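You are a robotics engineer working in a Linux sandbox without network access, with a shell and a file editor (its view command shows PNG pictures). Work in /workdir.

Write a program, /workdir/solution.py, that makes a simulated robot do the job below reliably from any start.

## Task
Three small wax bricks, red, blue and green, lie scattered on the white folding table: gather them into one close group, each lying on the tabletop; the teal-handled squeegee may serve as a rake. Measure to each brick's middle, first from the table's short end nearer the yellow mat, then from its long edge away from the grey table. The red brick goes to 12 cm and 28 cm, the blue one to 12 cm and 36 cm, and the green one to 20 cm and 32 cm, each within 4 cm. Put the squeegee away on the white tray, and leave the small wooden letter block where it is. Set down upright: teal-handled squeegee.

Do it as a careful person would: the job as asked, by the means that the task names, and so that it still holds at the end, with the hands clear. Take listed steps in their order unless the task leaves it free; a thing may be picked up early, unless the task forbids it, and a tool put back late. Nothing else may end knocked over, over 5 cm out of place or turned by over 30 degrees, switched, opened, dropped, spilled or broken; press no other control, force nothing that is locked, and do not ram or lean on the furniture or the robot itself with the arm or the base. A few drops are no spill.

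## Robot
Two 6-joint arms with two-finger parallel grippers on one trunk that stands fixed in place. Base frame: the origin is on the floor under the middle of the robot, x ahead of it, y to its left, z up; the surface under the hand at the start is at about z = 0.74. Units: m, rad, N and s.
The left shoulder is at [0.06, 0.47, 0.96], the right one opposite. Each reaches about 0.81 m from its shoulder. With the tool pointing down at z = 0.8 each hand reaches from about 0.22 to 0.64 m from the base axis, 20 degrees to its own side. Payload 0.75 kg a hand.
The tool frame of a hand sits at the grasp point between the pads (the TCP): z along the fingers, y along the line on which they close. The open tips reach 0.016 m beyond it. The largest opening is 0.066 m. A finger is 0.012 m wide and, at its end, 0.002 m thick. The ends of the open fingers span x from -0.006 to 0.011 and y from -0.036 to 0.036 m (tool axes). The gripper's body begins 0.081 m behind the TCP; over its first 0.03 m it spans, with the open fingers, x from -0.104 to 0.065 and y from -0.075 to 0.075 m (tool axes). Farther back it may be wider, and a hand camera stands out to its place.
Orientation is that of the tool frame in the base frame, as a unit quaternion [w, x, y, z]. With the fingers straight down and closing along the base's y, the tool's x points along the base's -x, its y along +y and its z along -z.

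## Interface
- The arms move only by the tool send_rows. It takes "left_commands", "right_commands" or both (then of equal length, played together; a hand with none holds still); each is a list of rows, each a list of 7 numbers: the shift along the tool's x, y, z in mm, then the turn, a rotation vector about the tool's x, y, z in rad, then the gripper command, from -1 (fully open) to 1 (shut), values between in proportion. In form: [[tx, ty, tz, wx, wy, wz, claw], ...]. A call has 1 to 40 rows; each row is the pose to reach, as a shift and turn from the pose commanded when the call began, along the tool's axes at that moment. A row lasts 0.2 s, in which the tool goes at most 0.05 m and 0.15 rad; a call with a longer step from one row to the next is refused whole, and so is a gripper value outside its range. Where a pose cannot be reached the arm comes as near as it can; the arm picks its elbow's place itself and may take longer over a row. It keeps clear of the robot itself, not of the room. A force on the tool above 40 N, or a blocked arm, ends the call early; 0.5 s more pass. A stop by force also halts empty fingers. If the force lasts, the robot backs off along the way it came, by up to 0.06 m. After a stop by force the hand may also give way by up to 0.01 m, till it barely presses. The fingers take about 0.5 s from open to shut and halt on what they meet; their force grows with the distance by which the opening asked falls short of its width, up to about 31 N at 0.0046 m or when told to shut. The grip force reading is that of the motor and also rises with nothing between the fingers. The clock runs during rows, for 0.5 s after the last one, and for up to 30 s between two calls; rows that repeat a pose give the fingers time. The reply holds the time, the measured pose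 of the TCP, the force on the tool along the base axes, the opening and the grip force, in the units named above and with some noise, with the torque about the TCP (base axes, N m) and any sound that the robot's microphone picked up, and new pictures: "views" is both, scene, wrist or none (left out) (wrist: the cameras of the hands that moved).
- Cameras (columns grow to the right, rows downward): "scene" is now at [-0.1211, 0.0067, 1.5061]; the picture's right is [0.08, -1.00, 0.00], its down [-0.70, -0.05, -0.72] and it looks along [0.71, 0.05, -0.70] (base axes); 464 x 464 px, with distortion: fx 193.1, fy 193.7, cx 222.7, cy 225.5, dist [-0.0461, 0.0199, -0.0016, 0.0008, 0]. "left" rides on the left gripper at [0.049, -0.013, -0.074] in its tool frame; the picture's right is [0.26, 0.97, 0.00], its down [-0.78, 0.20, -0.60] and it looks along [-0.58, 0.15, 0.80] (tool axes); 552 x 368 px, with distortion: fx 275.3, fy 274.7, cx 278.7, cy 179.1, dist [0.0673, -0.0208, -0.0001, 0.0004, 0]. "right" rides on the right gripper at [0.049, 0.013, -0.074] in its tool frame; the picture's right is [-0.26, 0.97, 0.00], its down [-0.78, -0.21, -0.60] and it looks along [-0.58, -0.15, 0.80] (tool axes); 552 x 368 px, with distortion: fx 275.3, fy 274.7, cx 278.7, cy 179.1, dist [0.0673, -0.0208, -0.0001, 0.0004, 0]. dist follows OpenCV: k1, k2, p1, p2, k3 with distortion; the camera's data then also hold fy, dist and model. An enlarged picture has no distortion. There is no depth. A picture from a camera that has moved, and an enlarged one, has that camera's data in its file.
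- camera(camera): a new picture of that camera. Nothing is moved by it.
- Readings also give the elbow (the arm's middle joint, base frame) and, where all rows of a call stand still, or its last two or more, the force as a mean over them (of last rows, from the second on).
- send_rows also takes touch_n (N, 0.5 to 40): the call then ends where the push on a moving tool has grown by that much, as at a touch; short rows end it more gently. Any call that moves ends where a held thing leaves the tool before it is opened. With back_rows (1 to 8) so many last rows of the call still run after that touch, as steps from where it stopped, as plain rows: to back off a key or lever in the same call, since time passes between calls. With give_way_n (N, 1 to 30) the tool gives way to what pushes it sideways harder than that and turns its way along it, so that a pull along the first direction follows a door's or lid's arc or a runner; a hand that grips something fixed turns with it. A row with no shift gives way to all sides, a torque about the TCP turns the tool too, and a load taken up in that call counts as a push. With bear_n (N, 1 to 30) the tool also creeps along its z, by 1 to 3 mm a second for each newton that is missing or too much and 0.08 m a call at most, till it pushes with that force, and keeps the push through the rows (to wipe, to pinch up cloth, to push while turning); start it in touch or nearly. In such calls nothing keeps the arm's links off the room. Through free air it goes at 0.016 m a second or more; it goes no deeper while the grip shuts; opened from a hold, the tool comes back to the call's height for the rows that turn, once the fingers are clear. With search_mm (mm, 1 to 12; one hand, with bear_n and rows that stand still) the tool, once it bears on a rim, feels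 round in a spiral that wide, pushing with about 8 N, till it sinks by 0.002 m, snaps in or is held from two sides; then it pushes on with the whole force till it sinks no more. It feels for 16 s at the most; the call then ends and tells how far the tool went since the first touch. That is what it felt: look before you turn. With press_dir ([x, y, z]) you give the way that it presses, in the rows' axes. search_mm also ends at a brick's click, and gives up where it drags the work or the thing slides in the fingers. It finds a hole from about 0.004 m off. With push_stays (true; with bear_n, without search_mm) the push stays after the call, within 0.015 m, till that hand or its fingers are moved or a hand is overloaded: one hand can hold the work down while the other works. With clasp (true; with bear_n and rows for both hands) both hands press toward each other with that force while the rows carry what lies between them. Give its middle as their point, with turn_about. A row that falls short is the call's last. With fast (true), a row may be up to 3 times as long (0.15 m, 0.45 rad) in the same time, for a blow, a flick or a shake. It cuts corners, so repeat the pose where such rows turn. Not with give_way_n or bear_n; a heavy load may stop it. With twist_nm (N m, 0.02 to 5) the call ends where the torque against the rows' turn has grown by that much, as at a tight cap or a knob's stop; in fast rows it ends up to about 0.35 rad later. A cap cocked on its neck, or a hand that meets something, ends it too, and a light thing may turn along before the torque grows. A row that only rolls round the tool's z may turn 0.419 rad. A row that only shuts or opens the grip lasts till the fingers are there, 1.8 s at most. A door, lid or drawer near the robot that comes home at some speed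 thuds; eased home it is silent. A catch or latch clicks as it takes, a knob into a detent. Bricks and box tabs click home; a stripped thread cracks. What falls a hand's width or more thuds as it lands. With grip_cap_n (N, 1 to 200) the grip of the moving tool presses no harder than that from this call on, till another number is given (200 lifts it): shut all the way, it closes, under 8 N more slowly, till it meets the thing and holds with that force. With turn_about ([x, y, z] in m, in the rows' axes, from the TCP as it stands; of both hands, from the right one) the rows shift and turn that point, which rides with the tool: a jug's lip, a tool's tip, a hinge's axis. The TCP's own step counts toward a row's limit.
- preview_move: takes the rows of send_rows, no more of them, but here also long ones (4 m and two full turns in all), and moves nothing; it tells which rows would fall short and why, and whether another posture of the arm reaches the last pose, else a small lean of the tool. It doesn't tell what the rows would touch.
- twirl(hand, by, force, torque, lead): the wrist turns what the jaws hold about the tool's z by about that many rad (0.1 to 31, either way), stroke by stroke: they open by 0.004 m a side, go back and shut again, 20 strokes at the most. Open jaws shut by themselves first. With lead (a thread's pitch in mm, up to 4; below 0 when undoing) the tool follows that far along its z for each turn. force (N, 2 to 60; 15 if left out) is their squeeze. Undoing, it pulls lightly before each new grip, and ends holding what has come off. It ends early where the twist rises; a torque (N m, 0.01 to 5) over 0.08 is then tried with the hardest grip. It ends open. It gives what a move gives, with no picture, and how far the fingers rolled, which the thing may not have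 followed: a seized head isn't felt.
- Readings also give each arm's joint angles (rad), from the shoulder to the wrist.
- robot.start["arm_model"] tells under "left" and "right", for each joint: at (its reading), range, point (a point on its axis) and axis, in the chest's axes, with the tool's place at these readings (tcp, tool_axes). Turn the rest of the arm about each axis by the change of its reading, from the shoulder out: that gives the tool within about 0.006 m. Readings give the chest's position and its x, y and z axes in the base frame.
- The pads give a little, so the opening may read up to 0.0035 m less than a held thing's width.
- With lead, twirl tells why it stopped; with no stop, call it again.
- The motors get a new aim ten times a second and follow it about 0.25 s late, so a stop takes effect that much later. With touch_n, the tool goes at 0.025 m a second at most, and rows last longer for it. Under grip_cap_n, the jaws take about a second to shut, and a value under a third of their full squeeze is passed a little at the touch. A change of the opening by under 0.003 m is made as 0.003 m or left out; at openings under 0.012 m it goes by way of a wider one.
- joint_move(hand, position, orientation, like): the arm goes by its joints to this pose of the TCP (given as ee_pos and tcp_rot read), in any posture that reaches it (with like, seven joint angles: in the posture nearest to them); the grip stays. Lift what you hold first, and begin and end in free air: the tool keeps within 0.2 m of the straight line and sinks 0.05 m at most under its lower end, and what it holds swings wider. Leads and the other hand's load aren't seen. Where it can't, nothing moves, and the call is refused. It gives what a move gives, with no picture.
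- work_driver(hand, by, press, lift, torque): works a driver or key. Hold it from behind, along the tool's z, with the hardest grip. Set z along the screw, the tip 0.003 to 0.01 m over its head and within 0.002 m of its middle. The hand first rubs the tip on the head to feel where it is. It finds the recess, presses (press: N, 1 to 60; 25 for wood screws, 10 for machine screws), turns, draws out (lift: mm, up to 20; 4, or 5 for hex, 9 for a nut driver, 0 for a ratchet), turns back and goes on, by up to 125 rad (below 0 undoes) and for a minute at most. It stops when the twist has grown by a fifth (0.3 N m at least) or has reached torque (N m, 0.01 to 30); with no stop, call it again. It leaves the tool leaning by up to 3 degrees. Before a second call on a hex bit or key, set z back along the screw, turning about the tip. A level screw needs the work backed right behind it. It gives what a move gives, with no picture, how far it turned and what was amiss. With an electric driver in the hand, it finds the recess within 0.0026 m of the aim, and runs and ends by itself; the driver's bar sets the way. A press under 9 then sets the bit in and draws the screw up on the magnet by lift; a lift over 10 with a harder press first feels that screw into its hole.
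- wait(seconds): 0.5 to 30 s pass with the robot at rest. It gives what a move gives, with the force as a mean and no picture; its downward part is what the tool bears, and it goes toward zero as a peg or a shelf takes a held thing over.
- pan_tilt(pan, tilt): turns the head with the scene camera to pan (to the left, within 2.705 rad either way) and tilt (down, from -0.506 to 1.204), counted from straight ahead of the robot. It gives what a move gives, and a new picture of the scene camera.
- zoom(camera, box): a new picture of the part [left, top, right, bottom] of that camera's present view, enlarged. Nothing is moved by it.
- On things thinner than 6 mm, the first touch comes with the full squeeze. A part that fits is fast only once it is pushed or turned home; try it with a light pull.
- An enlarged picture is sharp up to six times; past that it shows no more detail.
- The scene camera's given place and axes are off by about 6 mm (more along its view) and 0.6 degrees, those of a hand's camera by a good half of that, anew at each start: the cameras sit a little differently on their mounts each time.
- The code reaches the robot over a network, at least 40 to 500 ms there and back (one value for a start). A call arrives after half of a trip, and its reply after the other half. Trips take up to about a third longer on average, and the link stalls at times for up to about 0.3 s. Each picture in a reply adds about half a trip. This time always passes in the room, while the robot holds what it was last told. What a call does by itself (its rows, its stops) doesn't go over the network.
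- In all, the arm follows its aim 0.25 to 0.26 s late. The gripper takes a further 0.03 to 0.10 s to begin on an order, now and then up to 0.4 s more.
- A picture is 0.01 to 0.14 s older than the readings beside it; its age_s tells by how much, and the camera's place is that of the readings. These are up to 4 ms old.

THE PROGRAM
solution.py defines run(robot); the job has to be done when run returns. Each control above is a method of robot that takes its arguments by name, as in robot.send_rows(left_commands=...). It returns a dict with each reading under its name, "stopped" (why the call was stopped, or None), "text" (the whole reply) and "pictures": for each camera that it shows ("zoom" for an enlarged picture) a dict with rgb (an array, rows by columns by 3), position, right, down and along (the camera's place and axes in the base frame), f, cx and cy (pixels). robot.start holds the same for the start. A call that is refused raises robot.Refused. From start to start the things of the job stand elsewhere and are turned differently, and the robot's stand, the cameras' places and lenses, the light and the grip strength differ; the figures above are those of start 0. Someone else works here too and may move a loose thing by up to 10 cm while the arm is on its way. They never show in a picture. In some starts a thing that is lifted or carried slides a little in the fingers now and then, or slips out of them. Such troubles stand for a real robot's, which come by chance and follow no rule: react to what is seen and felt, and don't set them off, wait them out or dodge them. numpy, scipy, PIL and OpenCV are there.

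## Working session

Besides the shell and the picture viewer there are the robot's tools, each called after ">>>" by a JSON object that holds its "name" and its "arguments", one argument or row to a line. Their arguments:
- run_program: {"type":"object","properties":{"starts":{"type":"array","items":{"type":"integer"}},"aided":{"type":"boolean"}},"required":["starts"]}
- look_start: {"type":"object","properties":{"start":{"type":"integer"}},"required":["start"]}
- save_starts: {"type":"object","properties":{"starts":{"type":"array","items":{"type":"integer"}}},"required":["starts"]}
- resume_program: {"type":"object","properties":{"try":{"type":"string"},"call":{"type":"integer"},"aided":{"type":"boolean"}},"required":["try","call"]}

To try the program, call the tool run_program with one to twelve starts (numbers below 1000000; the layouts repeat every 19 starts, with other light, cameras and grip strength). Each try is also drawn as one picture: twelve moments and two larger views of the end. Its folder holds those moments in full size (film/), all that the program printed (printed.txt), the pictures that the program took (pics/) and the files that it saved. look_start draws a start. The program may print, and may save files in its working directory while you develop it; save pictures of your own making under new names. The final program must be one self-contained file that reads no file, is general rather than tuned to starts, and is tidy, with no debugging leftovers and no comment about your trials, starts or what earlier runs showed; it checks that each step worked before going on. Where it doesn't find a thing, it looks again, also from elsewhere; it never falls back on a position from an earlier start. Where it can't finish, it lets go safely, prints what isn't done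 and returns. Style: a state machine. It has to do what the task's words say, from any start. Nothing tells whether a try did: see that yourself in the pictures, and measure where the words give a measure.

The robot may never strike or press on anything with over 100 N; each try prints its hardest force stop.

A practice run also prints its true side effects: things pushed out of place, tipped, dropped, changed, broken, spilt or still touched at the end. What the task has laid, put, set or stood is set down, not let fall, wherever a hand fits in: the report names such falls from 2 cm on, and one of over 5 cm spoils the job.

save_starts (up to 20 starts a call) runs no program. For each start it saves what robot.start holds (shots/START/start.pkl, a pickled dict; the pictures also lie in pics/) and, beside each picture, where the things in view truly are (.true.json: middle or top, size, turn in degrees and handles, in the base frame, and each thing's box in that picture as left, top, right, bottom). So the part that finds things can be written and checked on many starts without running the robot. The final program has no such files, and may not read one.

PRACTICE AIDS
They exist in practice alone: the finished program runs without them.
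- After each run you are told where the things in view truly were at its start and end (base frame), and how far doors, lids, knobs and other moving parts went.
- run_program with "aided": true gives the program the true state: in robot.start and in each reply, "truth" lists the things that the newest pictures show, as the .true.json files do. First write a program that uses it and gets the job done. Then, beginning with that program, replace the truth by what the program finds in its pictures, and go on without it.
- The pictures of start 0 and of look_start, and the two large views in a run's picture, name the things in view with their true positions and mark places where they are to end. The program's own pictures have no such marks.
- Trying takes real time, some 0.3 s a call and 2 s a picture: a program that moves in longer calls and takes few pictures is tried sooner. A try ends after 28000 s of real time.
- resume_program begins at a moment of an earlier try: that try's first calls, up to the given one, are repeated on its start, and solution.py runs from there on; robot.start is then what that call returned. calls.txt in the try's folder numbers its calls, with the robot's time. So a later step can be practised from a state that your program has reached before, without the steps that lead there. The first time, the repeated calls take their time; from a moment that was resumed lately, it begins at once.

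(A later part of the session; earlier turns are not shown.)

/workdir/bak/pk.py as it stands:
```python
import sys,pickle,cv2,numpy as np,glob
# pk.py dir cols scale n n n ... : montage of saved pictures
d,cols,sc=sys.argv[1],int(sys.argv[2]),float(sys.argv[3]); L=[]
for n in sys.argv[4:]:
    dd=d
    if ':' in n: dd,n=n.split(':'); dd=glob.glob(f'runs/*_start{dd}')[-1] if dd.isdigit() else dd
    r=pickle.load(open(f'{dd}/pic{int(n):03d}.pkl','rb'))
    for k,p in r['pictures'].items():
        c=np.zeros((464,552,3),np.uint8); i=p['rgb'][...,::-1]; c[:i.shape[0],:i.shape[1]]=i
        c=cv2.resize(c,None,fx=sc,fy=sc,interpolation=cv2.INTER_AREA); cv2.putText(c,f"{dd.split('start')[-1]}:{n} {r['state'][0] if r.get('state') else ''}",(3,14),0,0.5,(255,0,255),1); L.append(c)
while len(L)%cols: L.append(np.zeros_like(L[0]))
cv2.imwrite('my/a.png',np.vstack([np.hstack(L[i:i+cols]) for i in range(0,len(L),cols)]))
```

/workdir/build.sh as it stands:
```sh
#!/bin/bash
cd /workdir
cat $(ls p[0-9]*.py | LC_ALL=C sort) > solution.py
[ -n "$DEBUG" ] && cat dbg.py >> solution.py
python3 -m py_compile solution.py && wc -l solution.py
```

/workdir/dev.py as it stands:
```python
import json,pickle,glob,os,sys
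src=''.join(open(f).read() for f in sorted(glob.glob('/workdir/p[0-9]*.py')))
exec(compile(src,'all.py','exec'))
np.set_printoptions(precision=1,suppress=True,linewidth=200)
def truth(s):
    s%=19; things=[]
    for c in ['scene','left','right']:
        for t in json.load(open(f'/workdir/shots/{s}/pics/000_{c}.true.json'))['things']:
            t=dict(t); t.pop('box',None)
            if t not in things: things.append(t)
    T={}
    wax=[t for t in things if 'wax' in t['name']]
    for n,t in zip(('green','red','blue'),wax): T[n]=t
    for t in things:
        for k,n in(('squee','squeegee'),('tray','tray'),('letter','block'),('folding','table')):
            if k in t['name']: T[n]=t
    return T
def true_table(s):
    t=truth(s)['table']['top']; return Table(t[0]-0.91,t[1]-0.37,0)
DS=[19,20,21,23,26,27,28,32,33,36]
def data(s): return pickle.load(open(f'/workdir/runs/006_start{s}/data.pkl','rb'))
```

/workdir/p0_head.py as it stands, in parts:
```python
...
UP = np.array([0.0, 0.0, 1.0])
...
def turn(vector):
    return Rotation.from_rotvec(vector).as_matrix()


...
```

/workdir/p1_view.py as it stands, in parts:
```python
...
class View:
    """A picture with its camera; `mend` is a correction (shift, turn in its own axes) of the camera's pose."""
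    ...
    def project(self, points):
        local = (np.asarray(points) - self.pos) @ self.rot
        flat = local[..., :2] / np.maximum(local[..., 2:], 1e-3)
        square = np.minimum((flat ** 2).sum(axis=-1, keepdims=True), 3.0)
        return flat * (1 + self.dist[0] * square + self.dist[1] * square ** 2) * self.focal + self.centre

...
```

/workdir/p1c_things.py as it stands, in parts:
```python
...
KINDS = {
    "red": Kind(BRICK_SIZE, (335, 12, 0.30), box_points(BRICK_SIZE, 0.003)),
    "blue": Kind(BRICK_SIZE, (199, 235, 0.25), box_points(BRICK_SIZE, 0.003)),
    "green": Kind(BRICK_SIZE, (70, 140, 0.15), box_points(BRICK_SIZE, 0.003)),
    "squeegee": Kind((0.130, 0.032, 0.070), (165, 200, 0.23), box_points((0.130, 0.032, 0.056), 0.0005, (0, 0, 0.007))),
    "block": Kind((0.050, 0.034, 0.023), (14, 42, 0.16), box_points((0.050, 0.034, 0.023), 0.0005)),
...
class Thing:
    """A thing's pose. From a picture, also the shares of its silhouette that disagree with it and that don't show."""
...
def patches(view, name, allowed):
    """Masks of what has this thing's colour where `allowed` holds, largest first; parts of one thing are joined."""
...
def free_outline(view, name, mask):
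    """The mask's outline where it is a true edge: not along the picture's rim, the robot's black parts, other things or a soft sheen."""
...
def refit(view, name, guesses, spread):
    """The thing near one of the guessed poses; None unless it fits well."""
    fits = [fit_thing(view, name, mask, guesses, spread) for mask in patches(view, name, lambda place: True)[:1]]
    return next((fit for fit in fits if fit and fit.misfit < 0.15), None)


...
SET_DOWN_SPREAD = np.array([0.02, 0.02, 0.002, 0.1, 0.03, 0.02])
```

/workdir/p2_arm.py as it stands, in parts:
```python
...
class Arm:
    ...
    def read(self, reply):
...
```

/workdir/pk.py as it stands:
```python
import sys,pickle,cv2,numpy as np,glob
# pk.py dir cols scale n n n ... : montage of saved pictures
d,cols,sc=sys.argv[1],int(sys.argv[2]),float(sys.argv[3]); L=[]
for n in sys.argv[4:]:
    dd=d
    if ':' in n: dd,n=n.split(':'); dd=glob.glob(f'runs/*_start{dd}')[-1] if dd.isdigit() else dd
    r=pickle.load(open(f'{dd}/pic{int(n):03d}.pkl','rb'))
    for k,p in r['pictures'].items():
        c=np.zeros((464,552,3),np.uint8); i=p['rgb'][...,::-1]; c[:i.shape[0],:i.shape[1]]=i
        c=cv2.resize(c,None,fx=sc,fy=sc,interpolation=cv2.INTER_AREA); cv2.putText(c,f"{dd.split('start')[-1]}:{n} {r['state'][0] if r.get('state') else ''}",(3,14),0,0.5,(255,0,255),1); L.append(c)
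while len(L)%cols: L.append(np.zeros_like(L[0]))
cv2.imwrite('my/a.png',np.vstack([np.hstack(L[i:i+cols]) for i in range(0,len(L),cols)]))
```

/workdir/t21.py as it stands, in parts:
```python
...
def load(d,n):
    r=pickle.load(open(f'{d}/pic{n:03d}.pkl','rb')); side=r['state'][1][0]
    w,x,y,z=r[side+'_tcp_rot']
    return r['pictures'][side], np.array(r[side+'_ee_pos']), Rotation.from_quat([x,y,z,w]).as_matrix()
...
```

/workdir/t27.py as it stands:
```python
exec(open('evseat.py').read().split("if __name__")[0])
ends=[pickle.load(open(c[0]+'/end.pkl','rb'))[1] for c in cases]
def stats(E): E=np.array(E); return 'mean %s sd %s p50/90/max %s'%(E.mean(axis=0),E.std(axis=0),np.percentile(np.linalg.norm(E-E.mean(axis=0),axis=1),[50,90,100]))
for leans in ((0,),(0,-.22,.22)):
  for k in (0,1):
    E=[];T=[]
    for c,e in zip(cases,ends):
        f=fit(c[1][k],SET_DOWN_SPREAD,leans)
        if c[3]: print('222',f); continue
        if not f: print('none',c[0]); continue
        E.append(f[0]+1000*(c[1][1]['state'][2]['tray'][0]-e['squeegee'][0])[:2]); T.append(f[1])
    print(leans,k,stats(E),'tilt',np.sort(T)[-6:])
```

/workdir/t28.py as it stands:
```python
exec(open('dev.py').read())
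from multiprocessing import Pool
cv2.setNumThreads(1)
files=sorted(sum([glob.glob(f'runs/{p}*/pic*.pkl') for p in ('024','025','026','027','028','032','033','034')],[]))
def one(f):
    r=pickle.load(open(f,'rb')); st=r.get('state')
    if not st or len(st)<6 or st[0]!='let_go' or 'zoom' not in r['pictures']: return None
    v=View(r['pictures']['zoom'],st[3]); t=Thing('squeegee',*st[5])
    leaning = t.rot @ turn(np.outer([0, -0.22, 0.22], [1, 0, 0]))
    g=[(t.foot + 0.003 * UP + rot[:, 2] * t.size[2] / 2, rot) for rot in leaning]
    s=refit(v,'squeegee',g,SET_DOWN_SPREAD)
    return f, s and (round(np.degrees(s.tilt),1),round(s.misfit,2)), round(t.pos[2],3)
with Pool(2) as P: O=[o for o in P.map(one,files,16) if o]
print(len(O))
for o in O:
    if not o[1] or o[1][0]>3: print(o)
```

>>> {"name": "run_program", "arguments": {
  "starts": [222,200,201,202,203,204,205,206],
  "aided": true
}}

```text
start 222: the program ran to its end; ended at 156 s after 123 calls; force stops 0; side effects: none; picture: runs/035_start222/film.png
truly, at the start (base frame, m): encaustic wax cake middle [0.652, -0.122, 0.749], turned 153.0 degrees; white folding table top [1.09, -0.1, 0.74], turned -180.0 degrees; encaustic wax cake middle [0.628, -0.394, 0.749], turned -43.0 degrees; encaustic wax cake middle [0.577, 0.12, 0.749], turned 134.0 degrees; teal-handled squeegee middle [0.288, -0.405, 0.775], turned 74.0 degrees; gesso tray middle [0.337, 0.106, 0.749], turned -120.0 degrees; paint jar lid middle [0.569, 0.338, 0.9], turned 114.0 degrees; paint jar middle [0.569, 0.338, 0.865], turned 114.0 degrees; paint jar lid middle [0.57, 0.338, 0.817], turned 105.0 degrees; paint jar middle [0.57, 0.338, 0.782], turned 105.0 degrees; paint jar lid middle [0.477, 0.405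, 0.9], turned 114.0 degrees; paint jar middle [0.477, 0.405, 0.865], turned 114.0 degrees; paint jar lid middle [0.478, 0.405, 0.817], turned 105.0 degrees; paint jar middle [0.478, 0.405, 0.782], turned 105.0 degrees; paint jar lid middle [0.602, 0.452, 0.9], turned 114.0 degrees
truly, at the end (base frame, m): encaustic wax cake middle [0.652, -0.122, 0.749], turned 153.0 degrees; white folding table top [1.09, -0.1, 0.74], turned -180.0 degrees; encaustic wax cake middle [0.628, -0.394, 0.749], turned -43.0 degrees; encaustic wax cake middle [0.577, 0.12, 0.749], turned 134.0 degrees; teal-handled squeegee middle [0.339, 0.115, 0.787], turned 178.0 degrees; gesso tray middle [0.337, 0.106, 0.749], turned -120.0 degrees; paint jar lid middle [0.477, 0.405, 0.9], turned 114.0 degrees; paint jar middle [0.477, 0.405, 0.865], turned 114.0 degrees; paint jar lid middle [0.478, 0.405, 0.817], turned 105.0 degrees; paint jar lid middle [0.42, 0.6, 0.809], turned 160.0 degrees; paint jar middle [0.478, 0.405, 0.782], turned 105.0 degrees; paint jar middle [0.42, 0.6, 0.778], turned 160.0 degrees; paint jar lid middle [0.602, 0.452, 0.9], turned 114.0 degrees; paint jar lid middle [0.569, 0.338, 0.9], turned 114.0 degrees; paint jar middle [0.602, 0.452, 0.865], turned 114.0 degrees; paint jar middle [0.569, 0.338, 0.865], turned 114.0 degrees
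attempts {'squeegee': 2}

start 200: the program ran to its end; ended at 120 s after 128 calls; force stops 0; side effects: none; picture: runs/035_start200/film.png
truly, at the start (base frame, m): encaustic wax cake middle [0.599, -0.064, 0.749], turned 17.0 degrees; white folding table top [1.14, 0.05, 0.74], turned 180.0 degrees; encaustic wax cake middle [0.548, -0.191, 0.749], turned 107.0 degrees; encaustic wax cake middle [0.638, 0.077, 0.749], turned 38.0 degrees; teal-handled squeegee middle [0.332, -0.252, 0.775], turned 53.0 degrees; gesso tray middle [0.394, 0.225, 0.749], turned 158.0 degrees; wood type letter A middle [0.63, -0.161, 0.751], turned 180.0 degrees
truly, at the end (base frame, m): encaustic wax cake middle [0.599, -0.064, 0.749], turned 17.0 degrees; white folding table top [1.14, 0.05, 0.74], turned 180.0 degrees; encaustic wax cake middle [0.548, -0.191, 0.749], turned 107.0 degrees; encaustic wax cake middle [0.638, 0.077, 0.749], turned 38.0 degrees; teal-handled squeegee middle [0.398, 0.227, 0.787], turned 37.0 degrees; gesso tray middle [0.395, 0.226, 0.749], turned 158.0 degrees; paint jar lid middle [0.527, 0.555, 0.9], turned 114.0 degrees; paint jar middle [0.527, 0.555, 0.865], turned 114.0 degrees; paint jar lid middle [0.528, 0.555, 0.817], turned 105.0 degrees; paint jar lid middle [0.619, 0.488, 0.9], turned 114.0 degrees; paint jar middle [0.528, 0.555, 0.782], turned 105.0 degrees; paint jar middle [0.619, 0.488, 0.865], turned 114.0 degrees; paint jar lid middle [0.62, 0.488, 0.817], turned 105.0 degrees; paint jar lid middle [0.652, 0.602, 0.9], turned 114.0 degrees; paint jar middle [0.62, 0.488, 0.782], turned 105.0 degrees; paint jar lid middle [0.47, 0.75, 0.809], turned 160.0 degrees
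attempts {'squeegee': 2}

start 201: the program ran to its end; ended at 149 s after 145 calls; force stops 0; side effects: none; picture: runs/035_start201/film.png
truly, at the start (base frame, m): encaustic wax cake middle [0.554, -0.214, 0.749], turned -123.0 degrees; white folding table top [1.14, -0.1, 0.74], turned 180.0 degrees; encaustic wax cake middle [0.619, -0.321, 0.749], turned -34.0 degrees; encaustic wax cake middle [0.529, 0.119, 0.749], turned -169.0 degrees; teal-handled squeegee middle [0.42, -0.425, 0.775], turned -51.0 degrees; gesso tray middle [0.381, 0.185, 0.749], turned 127.0 degrees; paint jar lid middle [0.619, 0.338, 0.9], turned 114.0 degrees; paint jar lid middle [0.527, 0.405, 0.9], turned 114.0 degrees; paint jar middle [0.619, 0.338, 0.865], turned 114.0 degrees; paint jar middle [0.527, 0.405, 0.865], turned 114.0 degrees; paint jar lid middle [0.62, 0.338, 0.817], turned 105.0 degrees; paint jar lid middle [0.528, 0.405, 0.817], turned 105.0 degrees; wood type letter A middle [0.735, -0.28, 0.751], turned 180.0 degrees; paint jar middle [0.62, 0.338, 0.782], turned 105.0 degrees; paint jar middle [0.528, 0.405, 0.782], turned 105.0 degrees
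truly, at the end (base frame, m): encaustic wax cake middle [0.554, -0.214, 0.749], turned -123.0 degrees; white folding table top [1.14, -0.1, 0.74], turned 180.0 degrees; encaustic wax cake middle [0.619, -0.321, 0.749], turned -34.0 degrees; encaustic wax cake middle [0.529, 0.119, 0.749], turned -169.0 degrees; teal-handled squeegee middle [0.385, 0.181, 0.787], turned -108.0 degrees; gesso tray middle [0.382, 0.183, 0.749], turned 127.0 degrees; paint jar lid middle [0.527, 0.405, 0.9], turned 114.0 degrees; paint jar middle [0.527, 0.405, 0.865], turned 114.0 degrees; paint jar lid middle [0.47, 0.6, 0.809], turned 160.0 degrees; paint jar lid middle [0.528, 0.405, 0.817], turned 105.0 degrees; paint jar middle [0.47, 0.6, 0.778], turned 160.0 degrees; paint jar middle [0.528, 0.405, 0.782], turned 105.0 degrees; paint jar lid middle [0.619, 0.338, 0.9], turned 114.0 degrees; paint jar lid middle [0.652, 0.452, 0.9], turned 114.0 degrees; paint jar middle [0.619, 0.338, 0.865], turned 114.0 degrees; paint jar middle [0.652, 0.452, 0.865], turned 114.0 degrees
attempts {'squeegee': 2}

start 202: the program ran to its end; ended at 142 s after 123 calls; force stops 0; side effects: squeegee tipped; picture: runs/035_start202/film.png
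truly, at the start (base frame, m): encaustic wax cake middle [0.579, -0.187, 0.749], turned -174.0 degrees; white folding table top [1.19, -0.05, 0.74], turned 180.0 degrees; encaustic wax cake middle [0.445, -0.315, 0.749], turned -93.0 degrees; encaustic wax cake middle [0.585, -0.018, 0.749], turned 95.0 degrees; teal-handled squeegee middle [0.351, -0.267, 0.775], turned 92.0 degrees; gesso tray middle [0.359, 0.205, 0.749], turned 157.0 degrees; wood type letter A middle [0.637, -0.23, 0.751], turned 180.0 degrees; paint jar lid middle [0.669, 0.388, 0.9], turned 114.0 degrees; paint jar lid middle [0.577, 0.455, 0.9], turned 114.0 degrees; paint jar middle [0.669, 0.388, 0.865], turned 114.0 degrees; paint jar middle [0.577, 0.455, 0.865], turned 114.0 degrees; paint jar lid middle [0.67, 0.388, 0.817], turned 105.0 degrees; paint jar lid middle [0.578, 0.455, 0.817], turned 105.0 degrees; paint jar middle [0.67, 0.388, 0.782], turned 105.0 degrees; paint jar middle [0.578, 0.455, 0.782], turned 105.0 degrees
truly, at the end (base frame, m): encaustic wax cake middle [0.579, -0.187, 0.749], turned -174.0 degrees; white folding table top [1.19, -0.05, 0.74], turned 180.0 degrees; encaustic wax cake middle [0.445, -0.315, 0.749], turned -93.0 degrees; encaustic wax cake middle [0.585, -0.018, 0.749], turned 95.0 degrees; teal-handled squeegee middle [0.335, 0.237, 0.774], turned 37.0 degrees; gesso tray middle [0.359, 0.205, 0.749], turned 157.0 degrees; paint jar lid middle [0.577, 0.455, 0.9], turned 114.0 degrees; paint jar middle [0.577, 0.455, 0.865], turned 114.0 degrees; paint jar lid middle [0.578, 0.455, 0.817], turned 105.0 degrees; paint jar lid middle [0.52, 0.65, 0.809], turned 160.0 degrees; paint jar middle [0.578, 0.455, 0.782], turned 105.0 degrees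; paint jar middle [0.52, 0.65, 0.778], turned 160.0 degrees; paint jar lid middle [0.669, 0.388, 0.9], turned 114.0 degrees; paint jar middle [0.669, 0.388, 0.865], turned 114.0 degrees; paint jar lid middle [0.702, 0.502, 0.9], turned 114.0 degrees; paint jar lid middle [0.67, 0.388, 0.817], turned 105.0 degrees
attempts {'squeegee': 2} Not done: the squeegee is not in its place.

start 203: the program ran to its end; ended at 128 s after 124 calls; force stops 0; side effects: none; picture: runs/035_start203/film.png
truly, at the start (base frame, m): encaustic wax cake middle [0.652, -0.122, 0.749], turned 153.0 degrees; white folding table top [1.09, -0.1, 0.74], turned -180.0 degrees; encaustic wax cake middle [0.628, -0.394, 0.749], turned -43.0 degrees; encaustic wax cake middle [0.577, 0.12, 0.749], turned 134.0 degrees; teal-handled squeegee middle [0.288, -0.405, 0.775], turned 74.0 degrees; gesso tray middle [0.337, 0.106, 0.749], turned -120.0 degrees; paint jar lid middle [0.569, 0.338, 0.9], turned 114.0 degrees; paint jar middle [0.569, 0.338, 0.865], turned 114.0 degrees; paint jar lid middle [0.57, 0.338, 0.817], turned 105.0 degrees; paint jar middle [0.57, 0.338, 0.782], turned 105.0 degrees; paint jar lid middle [0.477, 0.405, 0.9], turned 114.0 degrees; paint jar middle [0.477, 0.405, 0.865], turned 114.0 degrees; paint jar lid middle [0.478, 0.405, 0.817], turned 105.0 degrees; paint jar middle [0.478, 0.405, 0.782], turned 105.0 degrees; paint jar lid middle [0.602, 0.452, 0.9], turned 114.0 degrees
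truly, at the end (base frame, m): encaustic wax cake middle [0.652, -0.122, 0.749], turned 153.0 degrees; white folding table top [1.09, -0.1, 0.74], turned -180.0 degrees; encaustic wax cake middle [0.628, -0.394, 0.749], turned -43.0 degrees; encaustic wax cake middle [0.577, 0.12, 0.749], turned 134.0 degrees; teal-handled squeegee middle [0.342, 0.112, 0.787], turned -5.0 degrees; gesso tray middle [0.337, 0.107, 0.749], turned -120.0 degrees; paint jar lid middle [0.477, 0.405, 0.9], turned 114.0 degrees; paint jar middle [0.477, 0.405, 0.865], turned 114.0 degrees; paint jar lid middle [0.478, 0.405, 0.817], turned 105.0 degrees; paint jar lid middle [0.42, 0.6, 0.809], turned 160.0 degrees; paint jar middle [0.478, 0.405, 0.782], turned 105.0 degrees; paint jar middle [0.42, 0.6, 0.778], turned 160.0 degrees; paint jar lid middle [0.602, 0.452, 0.9], turned 114.0 degrees; paint jar lid middle [0.569, 0.338, 0.9], turned 114.0 degrees; paint jar middle [0.602, 0.452, 0.865], turned 114.0 degrees; paint jar middle [0.569, 0.338, 0.865], turned 114.0 degrees
attempts {'squeegee': 2}

start 204: the program ran to its end; ended at 139 s after 125 calls; force stops 0; side effects: none; picture: runs/035_start204/film.png
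truly, at the start (base frame, m): encaustic wax cake middle [0.52, -0.155, 0.749], turned 143.0 degrees; white folding table top [1.19, 0.0, 0.74], turned -180.0 degrees; encaustic wax cake middle [0.61, -0.168, 0.749], turned 163.0 degrees; encaustic wax cake middle [0.581, 0.047, 0.749], turned -3.0 degrees; teal-handled squeegee middle [0.484, -0.246, 0.775], turned -168.0 degrees; gesso tray middle [0.393, 0.228, 0.749], turned -180.0 degrees; wood type letter A middle [0.68, -0.217, 0.751], turned -180.0 degrees; paint jar lid middle [0.669, 0.438, 0.9], turned 114.0 degrees; paint jar middle [0.669, 0.438, 0.865], turned 114.0 degrees
truly, at the end (base frame, m): encaustic wax cake middle [0.52, -0.155, 0.749], turned 143.0 degrees; white folding table top [1.19, 0.0, 0.74], turned -180.0 degrees; encaustic wax cake middle [0.61, -0.168, 0.749], turned 163.0 degrees; encaustic wax cake middle [0.581, 0.047, 0.749], turned -3.0 degrees; teal-handled squeegee middle [0.392, 0.231, 0.787], turned -126.0 degrees; gesso tray middle [0.395, 0.229, 0.749], turned 180.0 degrees; paint jar lid middle [0.577, 0.505, 0.9], turned 114.0 degrees; paint jar middle [0.577, 0.505, 0.865], turned 114.0 degrees; paint jar lid middle [0.578, 0.505, 0.817], turned 105.0 degrees; paint jar middle [0.578, 0.505, 0.782], turned 105.0 degrees; paint jar lid middle [0.669, 0.438, 0.9], turned 114.0 degrees; paint jar lid middle [0.52, 0.7, 0.809], turned 160.0 degrees; paint jar middle [0.669, 0.438, 0.865], turned 114.0 degrees; paint jar middle [0.52, 0.7, 0.778], turned 160.0 degrees; paint jar lid middle [0.67, 0.438, 0.817], turned 105.0 degrees; paint jar lid middle [0.702, 0.552, 0.9], turned 114.0 degrees
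attempts {'squeegee': 2}

start 205: the program ran to its end; ended at 194 s after 133 calls; force stops 0; side effects: none; picture: runs/035_start205/film.png
truly, at the start (base frame, m): encaustic wax cake middle [0.572, -0.148, 0.749], turned -9.0 degrees; white folding table top [1.14, -0.1, 0.74], turned 180.0 degrees; encaustic wax cake middle [0.522, -0.262, 0.749], turned -15.0 degrees; encaustic wax cake middle [0.513, 0.006, 0.749], turned -139.0 degrees; teal-handled squeegee middle [0.29, -0.298, 0.775], turned -149.0 degrees; gesso tray middle [0.363, 0.045, 0.749], turned 24.0 degrees; wood type letter A middle [0.586, -0.28, 0.751], turned 180.0 degrees
truly, at the end (base frame, m): encaustic wax cake middle [0.572, -0.148, 0.749], turned -9.0 degrees; white folding table top [1.14, -0.1, 0.74], turned 180.0 degrees; encaustic wax cake middle [0.522, -0.262, 0.749], turned -15.0 degrees; encaustic wax cake middle [0.513, 0.006, 0.749], turned -139.0 degrees; teal-handled squeegee middle [0.372, 0.051, 0.787], turned -99.0 degrees; gesso tray middle [0.365, 0.049, 0.749], turned 23.0 degrees; paint jar lid middle [0.527, 0.405, 0.9], turned 114.0 degrees; paint jar middle [0.527, 0.405, 0.865], turned 114.0 degrees; paint jar lid middle [0.47, 0.6, 0.809], turned 160.0 degrees; paint jar lid middle [0.528, 0.405, 0.817], turned 105.0 degrees; paint jar middle [0.47, 0.6, 0.778], turned 160.0 degrees; paint jar middle [0.528, 0.405, 0.782], turned 105.0 degrees; paint jar lid middle [0.619, 0.338, 0.9], turned 114.0 degrees; paint jar lid middle [0.652, 0.452, 0.9], turned 114.0 degrees; paint jar middle [0.619, 0.338, 0.865], turned 114.0 degrees; paint jar middle [0.652, 0.452, 0.865], turned 114.0 degrees
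attempts {'squeegee': 2}

start 206: the program ran to its end; ended at 130 s after 127 calls; force stops 0; side effects: none; picture: runs/035_start206/film.png
truly, at the start (base frame, m): encaustic wax cake middle [0.565, -0.019, 0.749], turned -158.0 degrees; white folding table top [1.14, -0.05, 0.74], turned 180.0 degrees; encaustic wax cake middle [0.534, -0.178, 0.749], turned -134.0 degrees; encaustic wax cake middle [0.557, 0.109, 0.749], turned -121.0 degrees; teal-handled squeegee middle [0.304, -0.38, 0.775], turned 44.0 degrees; gesso tray middle [0.382, 0.163, 0.749], turned -132.0 degrees; wood type letter A middle [0.63, -0.267, 0.751], turned 180.0 degrees; paint jar lid middle [0.619, 0.388, 0.9], turned 114.0 degrees; paint jar lid middle [0.527, 0.455, 0.9], turned 114.0 degrees; paint jar middle [0.619, 0.388, 0.865], turned 114.0 degrees; paint jar middle [0.527, 0.455, 0.865], turned 114.0 degrees
truly, at the end (base frame, m): encaustic wax cake middle [0.565, -0.019, 0.749], turned -158.0 degrees; white folding table top [1.14, -0.05, 0.74], turned 180.0 degrees; encaustic wax cake middle [0.534, -0.178, 0.749], turned -134.0 degrees; encaustic wax cake middle [0.557, 0.109, 0.749], turned -121.0 degrees; teal-handled squeegee middle [0.388, 0.165, 0.787], turned -11.0 degrees; gesso tray middle [0.384, 0.163, 0.749], turned -132.0 degrees; paint jar lid middle [0.527, 0.455, 0.9], turned 114.0 degrees; paint jar middle [0.527, 0.455, 0.865], turned 114.0 degrees; paint jar lid middle [0.528, 0.455, 0.817], turned 105.0 degrees; paint jar middle [0.528, 0.455, 0.782], turned 105.0 degrees; paint jar lid middle [0.47, 0.65, 0.809], turned 160.0 degrees; paint jar lid middle [0.619, 0.388, 0.9], turned 114.0 degrees; paint jar middle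 [0.47, 0.65, 0.778], turned 160.0 degrees; paint jar middle [0.619, 0.388, 0.865], turned 114.0 degrees; paint jar lid middle [0.652, 0.502, 0.9], turned 114.0 degrees; paint jar middle [0.652, 0.502, 0.865], turned 114.0 degrees
attempts {'squeegee': 2}
```

```bash
cd /workdir && for d in runs/035_*; do echo == $d; awk '/SPOIL/{p=1} p' $d/log.txt | grep -E "SPOIL|SEAT|TRUE|let_go|survey|squeegee" | cut -c1-150; done
```

```text
== runs/035_start200
   SPOIL -1
[99s #108] let_go
    #111 SEAT squeegee [0.398 0.228 0.789] hd 38 tilt 14.0 mis 0.03 foot-tray [ 8.933 -6.658]
        TRUE [ 2. -1. 40.] tilt 15 askew -31.0
[109s #120] let_go
    #123 SEAT squeegee [0.397 0.228 0.79 ] hd 37 tilt 1.0 mis 0.08 foot-tray [ 3.457 -0.362]
        TRUE [ 3.  1. 38.] tilt 0 askew -31.0
[112s #124] survey
      squeegee [0.4   0.23  0.787] hd 38 tilt 0.1 mis 0.04
== runs/035_start201
   SPOIL 1
[113s #110] let_go
    #113 SEAT squeegee [0.389 0.183 0.789] hd -109 tilt 17.8 mis 0.05 foot-tray [18.591 -5.405]
        TRUE [ 7.  0. 41.] tilt 17 askew 36.0
[125s #123] let_go
    #126 SEAT squeegee [0.381 0.181 0.789] hd -109 tilt 16.3 mis 0.10 foot-tray [10.142 -6.771]
        TRUE [ 0. -1. 40.] tilt 16 askew 35.0
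[137s #136] let_go
    #139 SEAT squeegee [0.383 0.178 0.79 ] hd -109 tilt 1.2 mis 0.03 foot-tray [ 3.121 -6.314]
        TRUE [ 3. -2. 38.] tilt 0 askew 35.0
[140s #140] survey
      squeegee [0.386 0.18  0.787] hd 73 tilt 0.1 mis 0.03
== runs/035_start202
   SPOIL 1
[127s #114] let_go
    #117 SEAT squeegee [0.368 0.211 0.79 ] hd -145 tilt 2.7 mis 0.08 foot-tray [ 2.393 -0.684]
        TRUE [ 4. -1. 40.] tilt 17 askew -32.0
[131s #118] survey
      squeegee [0.339 0.255 0.768] hd 37 tilt 90.0 mis 0.05
Not done: the squeegee is not in its place.
== runs/035_start203
   SPOIL 1
[117s #116] let_go
    #119 SEAT squeegee [0.346 0.117 0.79 ] hd -1 tilt 0.9 mis 0.08 foot-tray [ 3.15  11.153]
        TRUE [ 5.  5. 38.] tilt 0 askew 25.0
[120s #120] survey
      squeegee [0.349 0.115 0.787] hd -5 tilt 0.1 mis 0.04
== runs/035_start204
   SPOIL 1
[113s #103] let_go
    #106 SEAT squeegee [0.399 0.227 0.789] hd 54 tilt 14.8 mis 0.03 foot-tray [-9.104  8.173]
        TRUE [-2.  0. 41.] tilt 17 askew -37.0
[125s #116] let_go
    #119 SEAT squeegee [0.398 0.228 0.79 ] hd 54 tilt 1.6 mis 0.03 foot-tray [-2.259  3.197]
        TRUE [-3.  2. 38.] tilt 0 askew -36.0
[129s #120] survey
      squeegee [0.401 0.23  0.787] hd 54 tilt 0.1 mis 0.03
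== runs/035_start205
   SPOIL -1
[158s #109] let_go
    #112 SEAT squeegee [0.367 0.055 0.789] hd 81 tilt 19.4 mis 0.03 foot-tray [20.735  1.528]
        TRUE [ 5.  0. 40.] tilt 18 askew -32.0
[179s #125] let_go
    #128 SEAT squeegee [0.368 0.058 0.789] hd 82 tilt 1.1 mis 0.04 foot-tray [10.771  6.232]
        TRUE [ 7.  2. 38.] tilt 0 askew -32.0
[185s #129] survey
      squeegee [0.37  0.058 0.787] hd 82 tilt 0.0 mis 0.08
== runs/035_start206
   SPOIL 1
[108s #106] let_go
    #109 SEAT squeegee [0.395 0.17  0.789] hd -9 tilt 17.4 mis 0.03 foot-tray [10.195 18.225]
        TRUE [ 5.  4. 41.] tilt 16 askew 32.0
[120s #119] let_go
    #122 SEAT squeegee [0.391 0.165 0.79 ] hd -10 tilt 0.9 mis 0.03 foot-tray [4.621 3.624]
        TRUE [ 4.  2. 38.] tilt 0 askew 31.0
[123s #123] survey
      squeegee [0.395 0.166 0.787] hd 168 tilt 0.1 mis 0.04
== runs/035_start222
   SPOIL 1
[141s #115] let_go
    #118 SEAT squeegee [0.335 0.112 0.79 ] hd 1 tilt 0.8 mis 0.05 foot-tray [ 0.998 10.507]
        TRUE [ 2.  9. 38.] tilt 0 askew 28.0
[146s #119] survey
      squeegee [0.337 0.11  0.787] hd -3 tilt 0.1 mis 0.05
```

View /workdir/runs/035_start202/film.png

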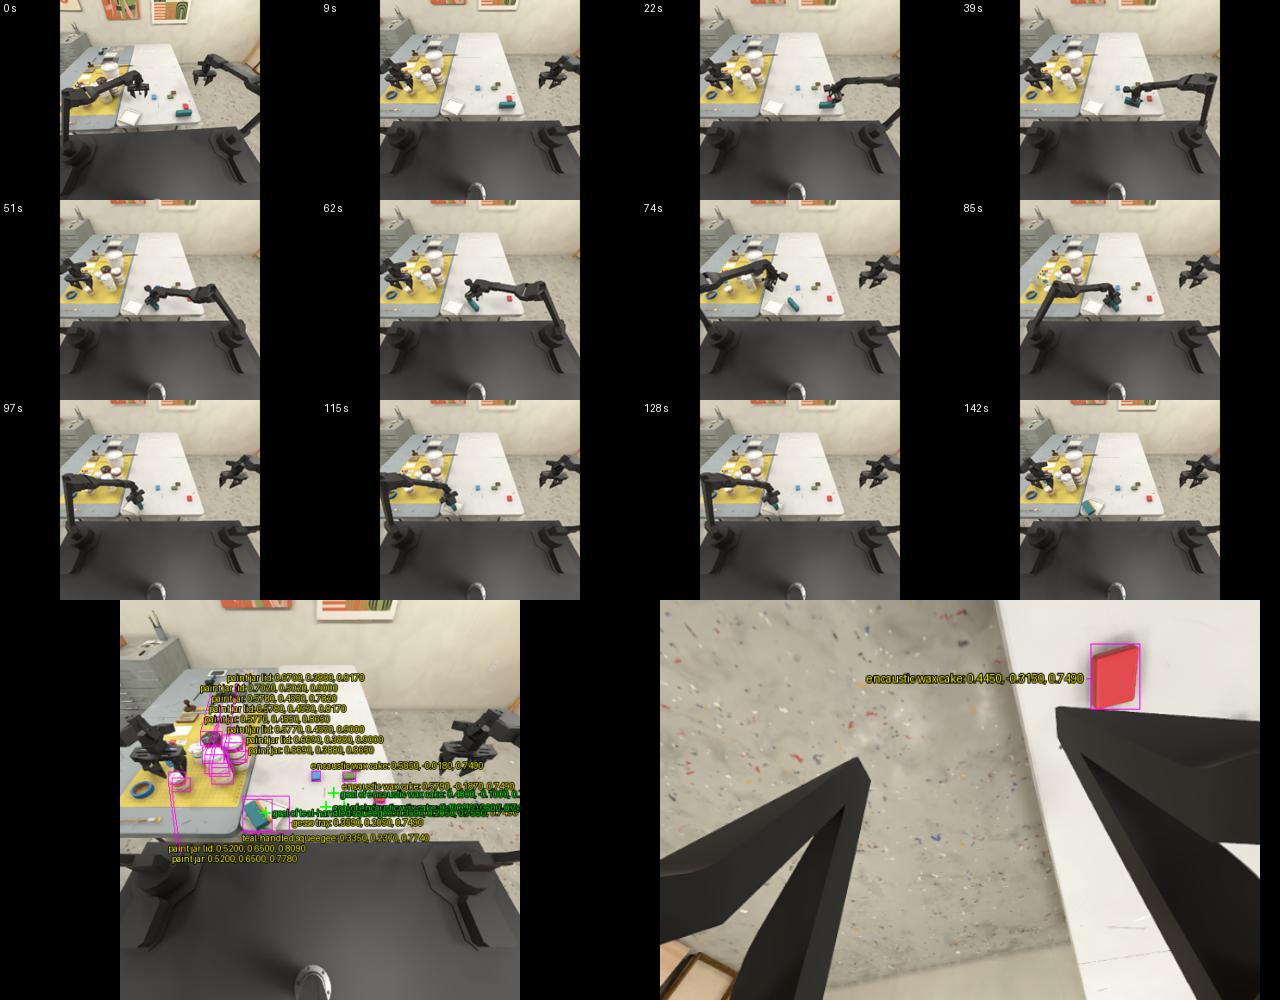

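```bash
cd /workdir && python pk.py runs/035_start202 3 0.9 117 runs/035_start204:106 runs/035_start204:119 runs/035_start200:111 runs/035_start200:123 runs/035_start201:113; cat evseat.py
```

```text
exec(open('dev.py').read())
import re
cases=[]
for line in os.popen('python seat.py 026 027 028 029 033 034'):
    m=re.match(r'(\S+) #(\d+) .*survey \(array\(\[(.*?),(.*?)\]\), (\S+), (\S+)\)',line)
    if not m: continue
    d='runs/'+m.group(1); n=int(m.group(2)); ns=sorted(int(f[-7:-4]) for f in glob.glob(d+'/pic*.pkl')); i=ns.index(n)
    cases.append((d,[pickle.load(open(f'{d}/pic{k:03d}.pkl','rb')) for k in (ns[i-1],n)],np.array([float(m.group(3)),float(m.group(4))])-[1.3,1.6],float(m.group(6))>45))
def fit(r,spread,leans=(0,)):
    st=r['state']; v=View(r['pictures']['zoom'],st[3]); pos,rot=st[5]
    g=[]
    for a in leans:
        R=rot@turn([a,0,0]); g.append((pos+0.003*UP+0.035*(R[:,2]-UP),R))
    s=refit(v,'squeegee',g,np.array(spread))
    return s and (1000*(s.foot-st[2]['tray'][0])[:2],np.degrees(s.tilt))
if __name__=='__main__':
  for spread in ([0.02,0.02,0.002,0.1,0.03,0.02],[0.02,0.02,0.002,0.03,0.03,0.02],[0.02,0.02,0.002,0.01,0.01,0.02],[0.02,0.02,0.001,0.03,0.01,0.05],[0.02,0.02,0.0005,0.01,0.01,0.1],[0.02,0.02,0.0005,0.003,0.003,0.1]):
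    for k in (0,1):
        F=[(fit(c[1][k],spread),c) for c in cases]; E=np.array([f[0]-c[2] for f,c in F if f and not c[3]]); N=np.linalg.norm(E,axis=1)
        print(spread,'open' if k else 'held','none',sum(f is None for f,c in F),'mean',E.mean(axis=0),'sd',E.std(axis=0),'p50/90/max',np.percentile(N,[50,90,100]),'222:',[f for f,c in F if c[3]])
```

View /workdir/my/a.png

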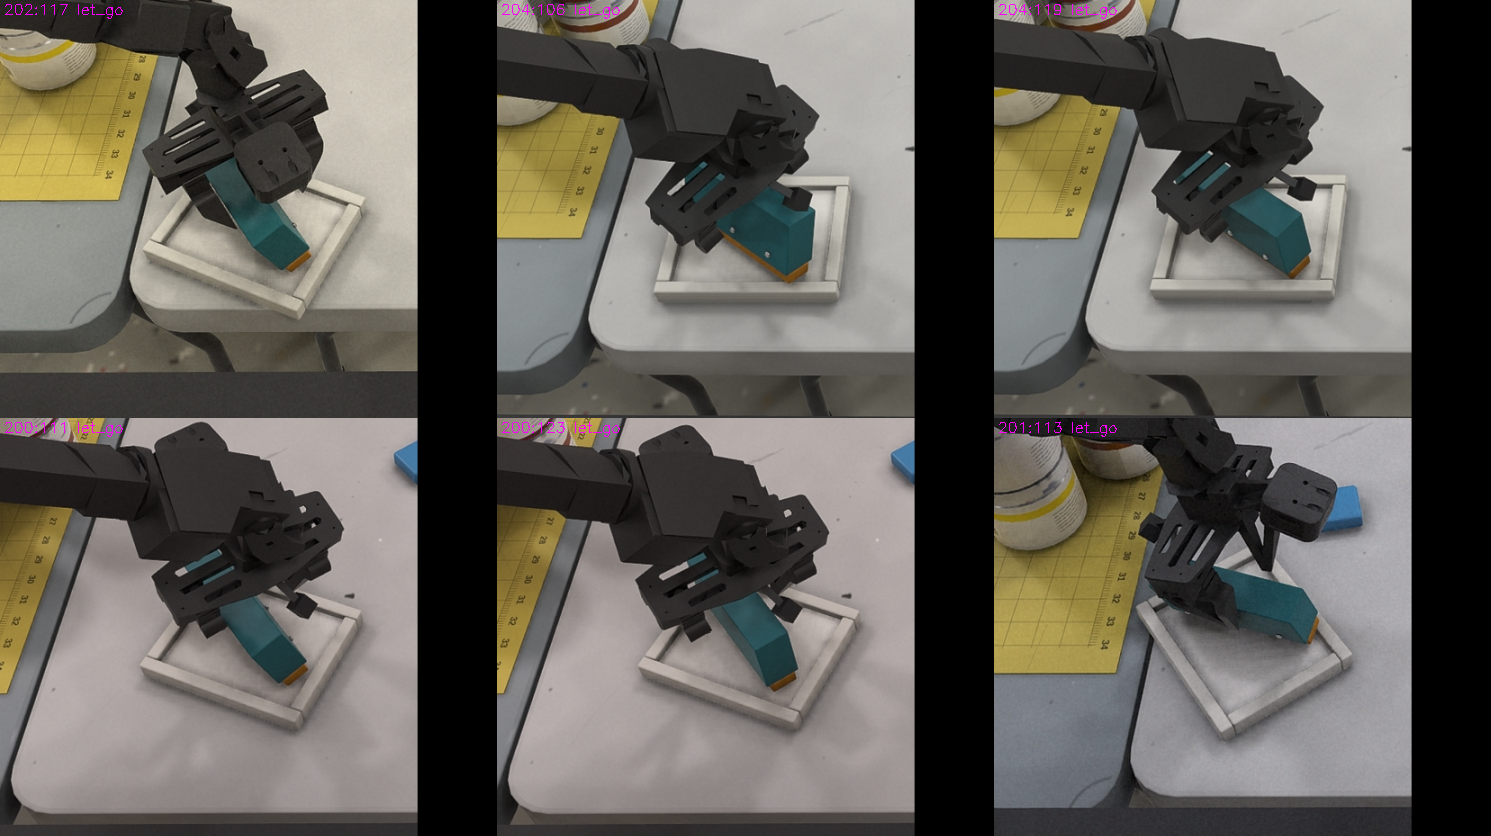

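```bash
cd /workdir && cat > t29.py <<'E'
exec(open('dev.py').read())
r=pickle.load(open('runs/035_start202/pic117.pkl','rb')); st=r['state']
v=View(r['pictures']['zoom'],st[3]); t=Thing('squeegee',*st[5])
im=r['pictures']['zoom']['rgb'][...,::-1].copy(); im=cv2.resize(im,None,fx=3,fy=3)
for a,c in zip((0,-.22,.22,-.3,.3),((0,0,255),(0,255,0),(255,0,0),(0,255,255),(255,0,255))):
    rot=t.rot@turn([a,0,0]); g=[(t.foot + 0.003 * UP + rot[:, 2] * t.size[2] / 2, rot)]
    s=refit(v,'squeegee',g,SET_DOWN_SPREAD); print(a, s and (np.degrees(s.tilt),s.misfit,s.unseen,s.foot))
    if s: cv2.polylines(im,[cv2.convexHull((v.project(KINDS['squeegee'].shape@s.rot.T+s.pos)*3+1).astype(np.int32))],True,c,1)
m=patches(v,'squeegee',lambda p:True)[0]; o,h=free_outline(v,'squeegee',m)
for p in o+v.centre: cv2.circle(im,tuple(int(x) for x in p*3+1),2,(255,255,255),-1)
cv2.imwrite('my/a.png',im[450:1000,600:1150])
E
python t29.py
```

```text
0 (np.float64(2.722168999969809), np.float64(0.08272327964860908), np.float64(0.35987415295256536), array([0.4, 0.2, 0.8]))
-0.22 (np.float64(2.281576809272677), np.float64(0.08363836017569547), np.float64(0.3609667673716012), array([0.4, 0.2, 0.8]))
0.22 (np.float64(3.403840488442059), np.float64(0.07650073206442166), np.float64(0.3511627906976744), array([0.4, 0.2, 0.8]))
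-0.3 (np.float64(2.1398588100510576), np.float64(0.08528550512445095), np.float64(0.3628478496566679), array([0.4, 0.2, 0.8]))
0.3 (np.float64(16.28414487420337), np.float64(0.026720351390922402), np.float64(0.3415310427968656), array([0.4, 0.2, 0.8]))
```

View /workdir/my/a.png

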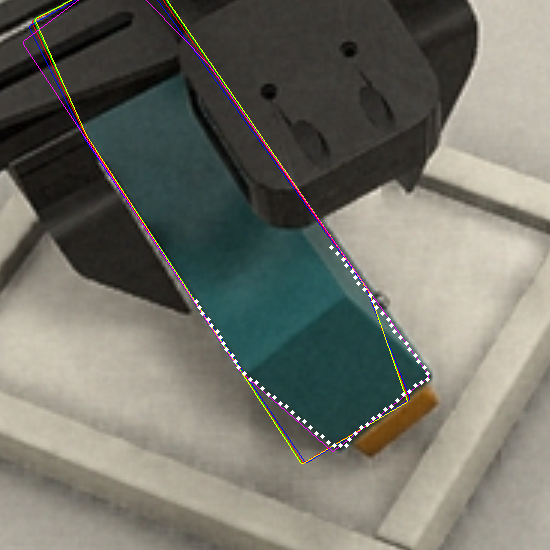

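```bash
cd /workdir && sed -i 's/\[0, -0.22, 0.22\]/[0, -0.3, 0.3]/' p4_job.py t28.py && sed -i "s/'034')/'034','035')/" t28.py && export OMP_NUM_THREADS=1 && python t28.py && sed -i 's/(0,-.22,.22)/(0,-.3,.3)/' t27.py && python t27.py
```

```text
189
('runs/024_start84/pic088.pkl', None, np.float64(0.775))
('runs/034_start222/pic257.pkl', (np.float64(8.4), np.float64(0.03)), np.float64(0.787))
('runs/035_start200/pic111.pkl', (np.float64(14.1), np.float64(0.03)), np.float64(0.787))
('runs/035_start201/pic113.pkl', (np.float64(17.9), np.float64(0.04)), np.float64(0.787))
('runs/035_start201/pic126.pkl', (np.float64(16.4), np.float64(0.09)), np.float64(0.787))
('runs/035_start202/pic117.pkl', (np.float64(16.3), np.float64(0.03)), np.float64(0.787))
('runs/035_start204/pic106.pkl', (np.float64(15.2), np.float64(0.02)), np.float64(0.787))
('runs/035_start205/pic112.pkl', (np.float64(19.5), np.float64(0.03)), np.float64(0.787))
('runs/035_start206/pic109.pkl', (np.float64(17.4), np.float64(0.03)), np.float64(0.787))
222 (array([ 2.6, -1.7]), np.float64(3.0507583639860107))
(0,) 0 mean [-2.5 -1.4] sd [2.  2.5] p50/90/max [2.4 4.9 9.4] tilt [3.3 3.9 4.  5.9 7.  7.8]
222 (array([ 2.3, -7.7]), np.float64(8.400047795995738))
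(0,) 1 mean [-2.3 -1.4] sd [0.8 1.3] p50/90/max [1.2 2.4 5. ] tilt [1.8 1.9 2.2 2.2 2.5 2.7]
222 (array([ 2.6, -1.7]), np.float64(3.0507583639860107))
(0, -0.3, 0.3) 0 mean [-2.5 -1.4] sd [2.  2.5] p50/90/max [2.4 4.9 9.4] tilt [3.3 3.9 4.  5.9 7.  7.8]
222 (array([ 2.3, -7.7]), np.float64(8.400047795995738))
(0, -0.3, 0.3) 1 mean [-2.3 -1.4] sd [0.8 1.3] p50/90/max [1.2 2.4 5. ] tilt [1.8 1.9 2.2 2.2 2.5 2.7]
```

```bash
cd /workdir && tail -16 solution.py > exp_spoil.py && DEBUG=1 ./build.sh && cat exp_spoil.py >> solution.py && tail -18 solution.py
```

```text
1481 solution.py
    pickle.dump((job.robot.truth, {n: (t.pos, t.rot) for n, t in job.things.items()}, job.table and (job.table.corner, job.table.rot)), open("end.pkl", "wb"))
    print("attempts", dict(job.attempts), "\n".join(l[:75] for l in log.getvalue().splitlines() if any(w in l for w in ("RAKE", "CRASH", "Error", "Not done", "MOVED", "STOPPED", "SOUND", "SLID")))[:500])

Job.TO_MOVE = ("squeegee",)
_centre = Job.centre
def centre(self):
    _centre(self)
    if not getattr(self, "spoiled", 0):
        self.spoiled = 1
        t = self.plan.target
        k = int(abs(self.robot.start["left_ee_pos"][0]) * 1e4) % 2 * 2 - 1
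        arm = self.plan.arm
        print("   SPOIL", k)
        arm.ease_off(0.016)
        arm.move(arm.drawn_in(arm.pos + k * 0.016 * t.rot[:, 1], arm.aim[1], strained=True), arm.aim[1])
        arm.touch_down(0.03)
    return self.let_go
Job.centre = centre
```

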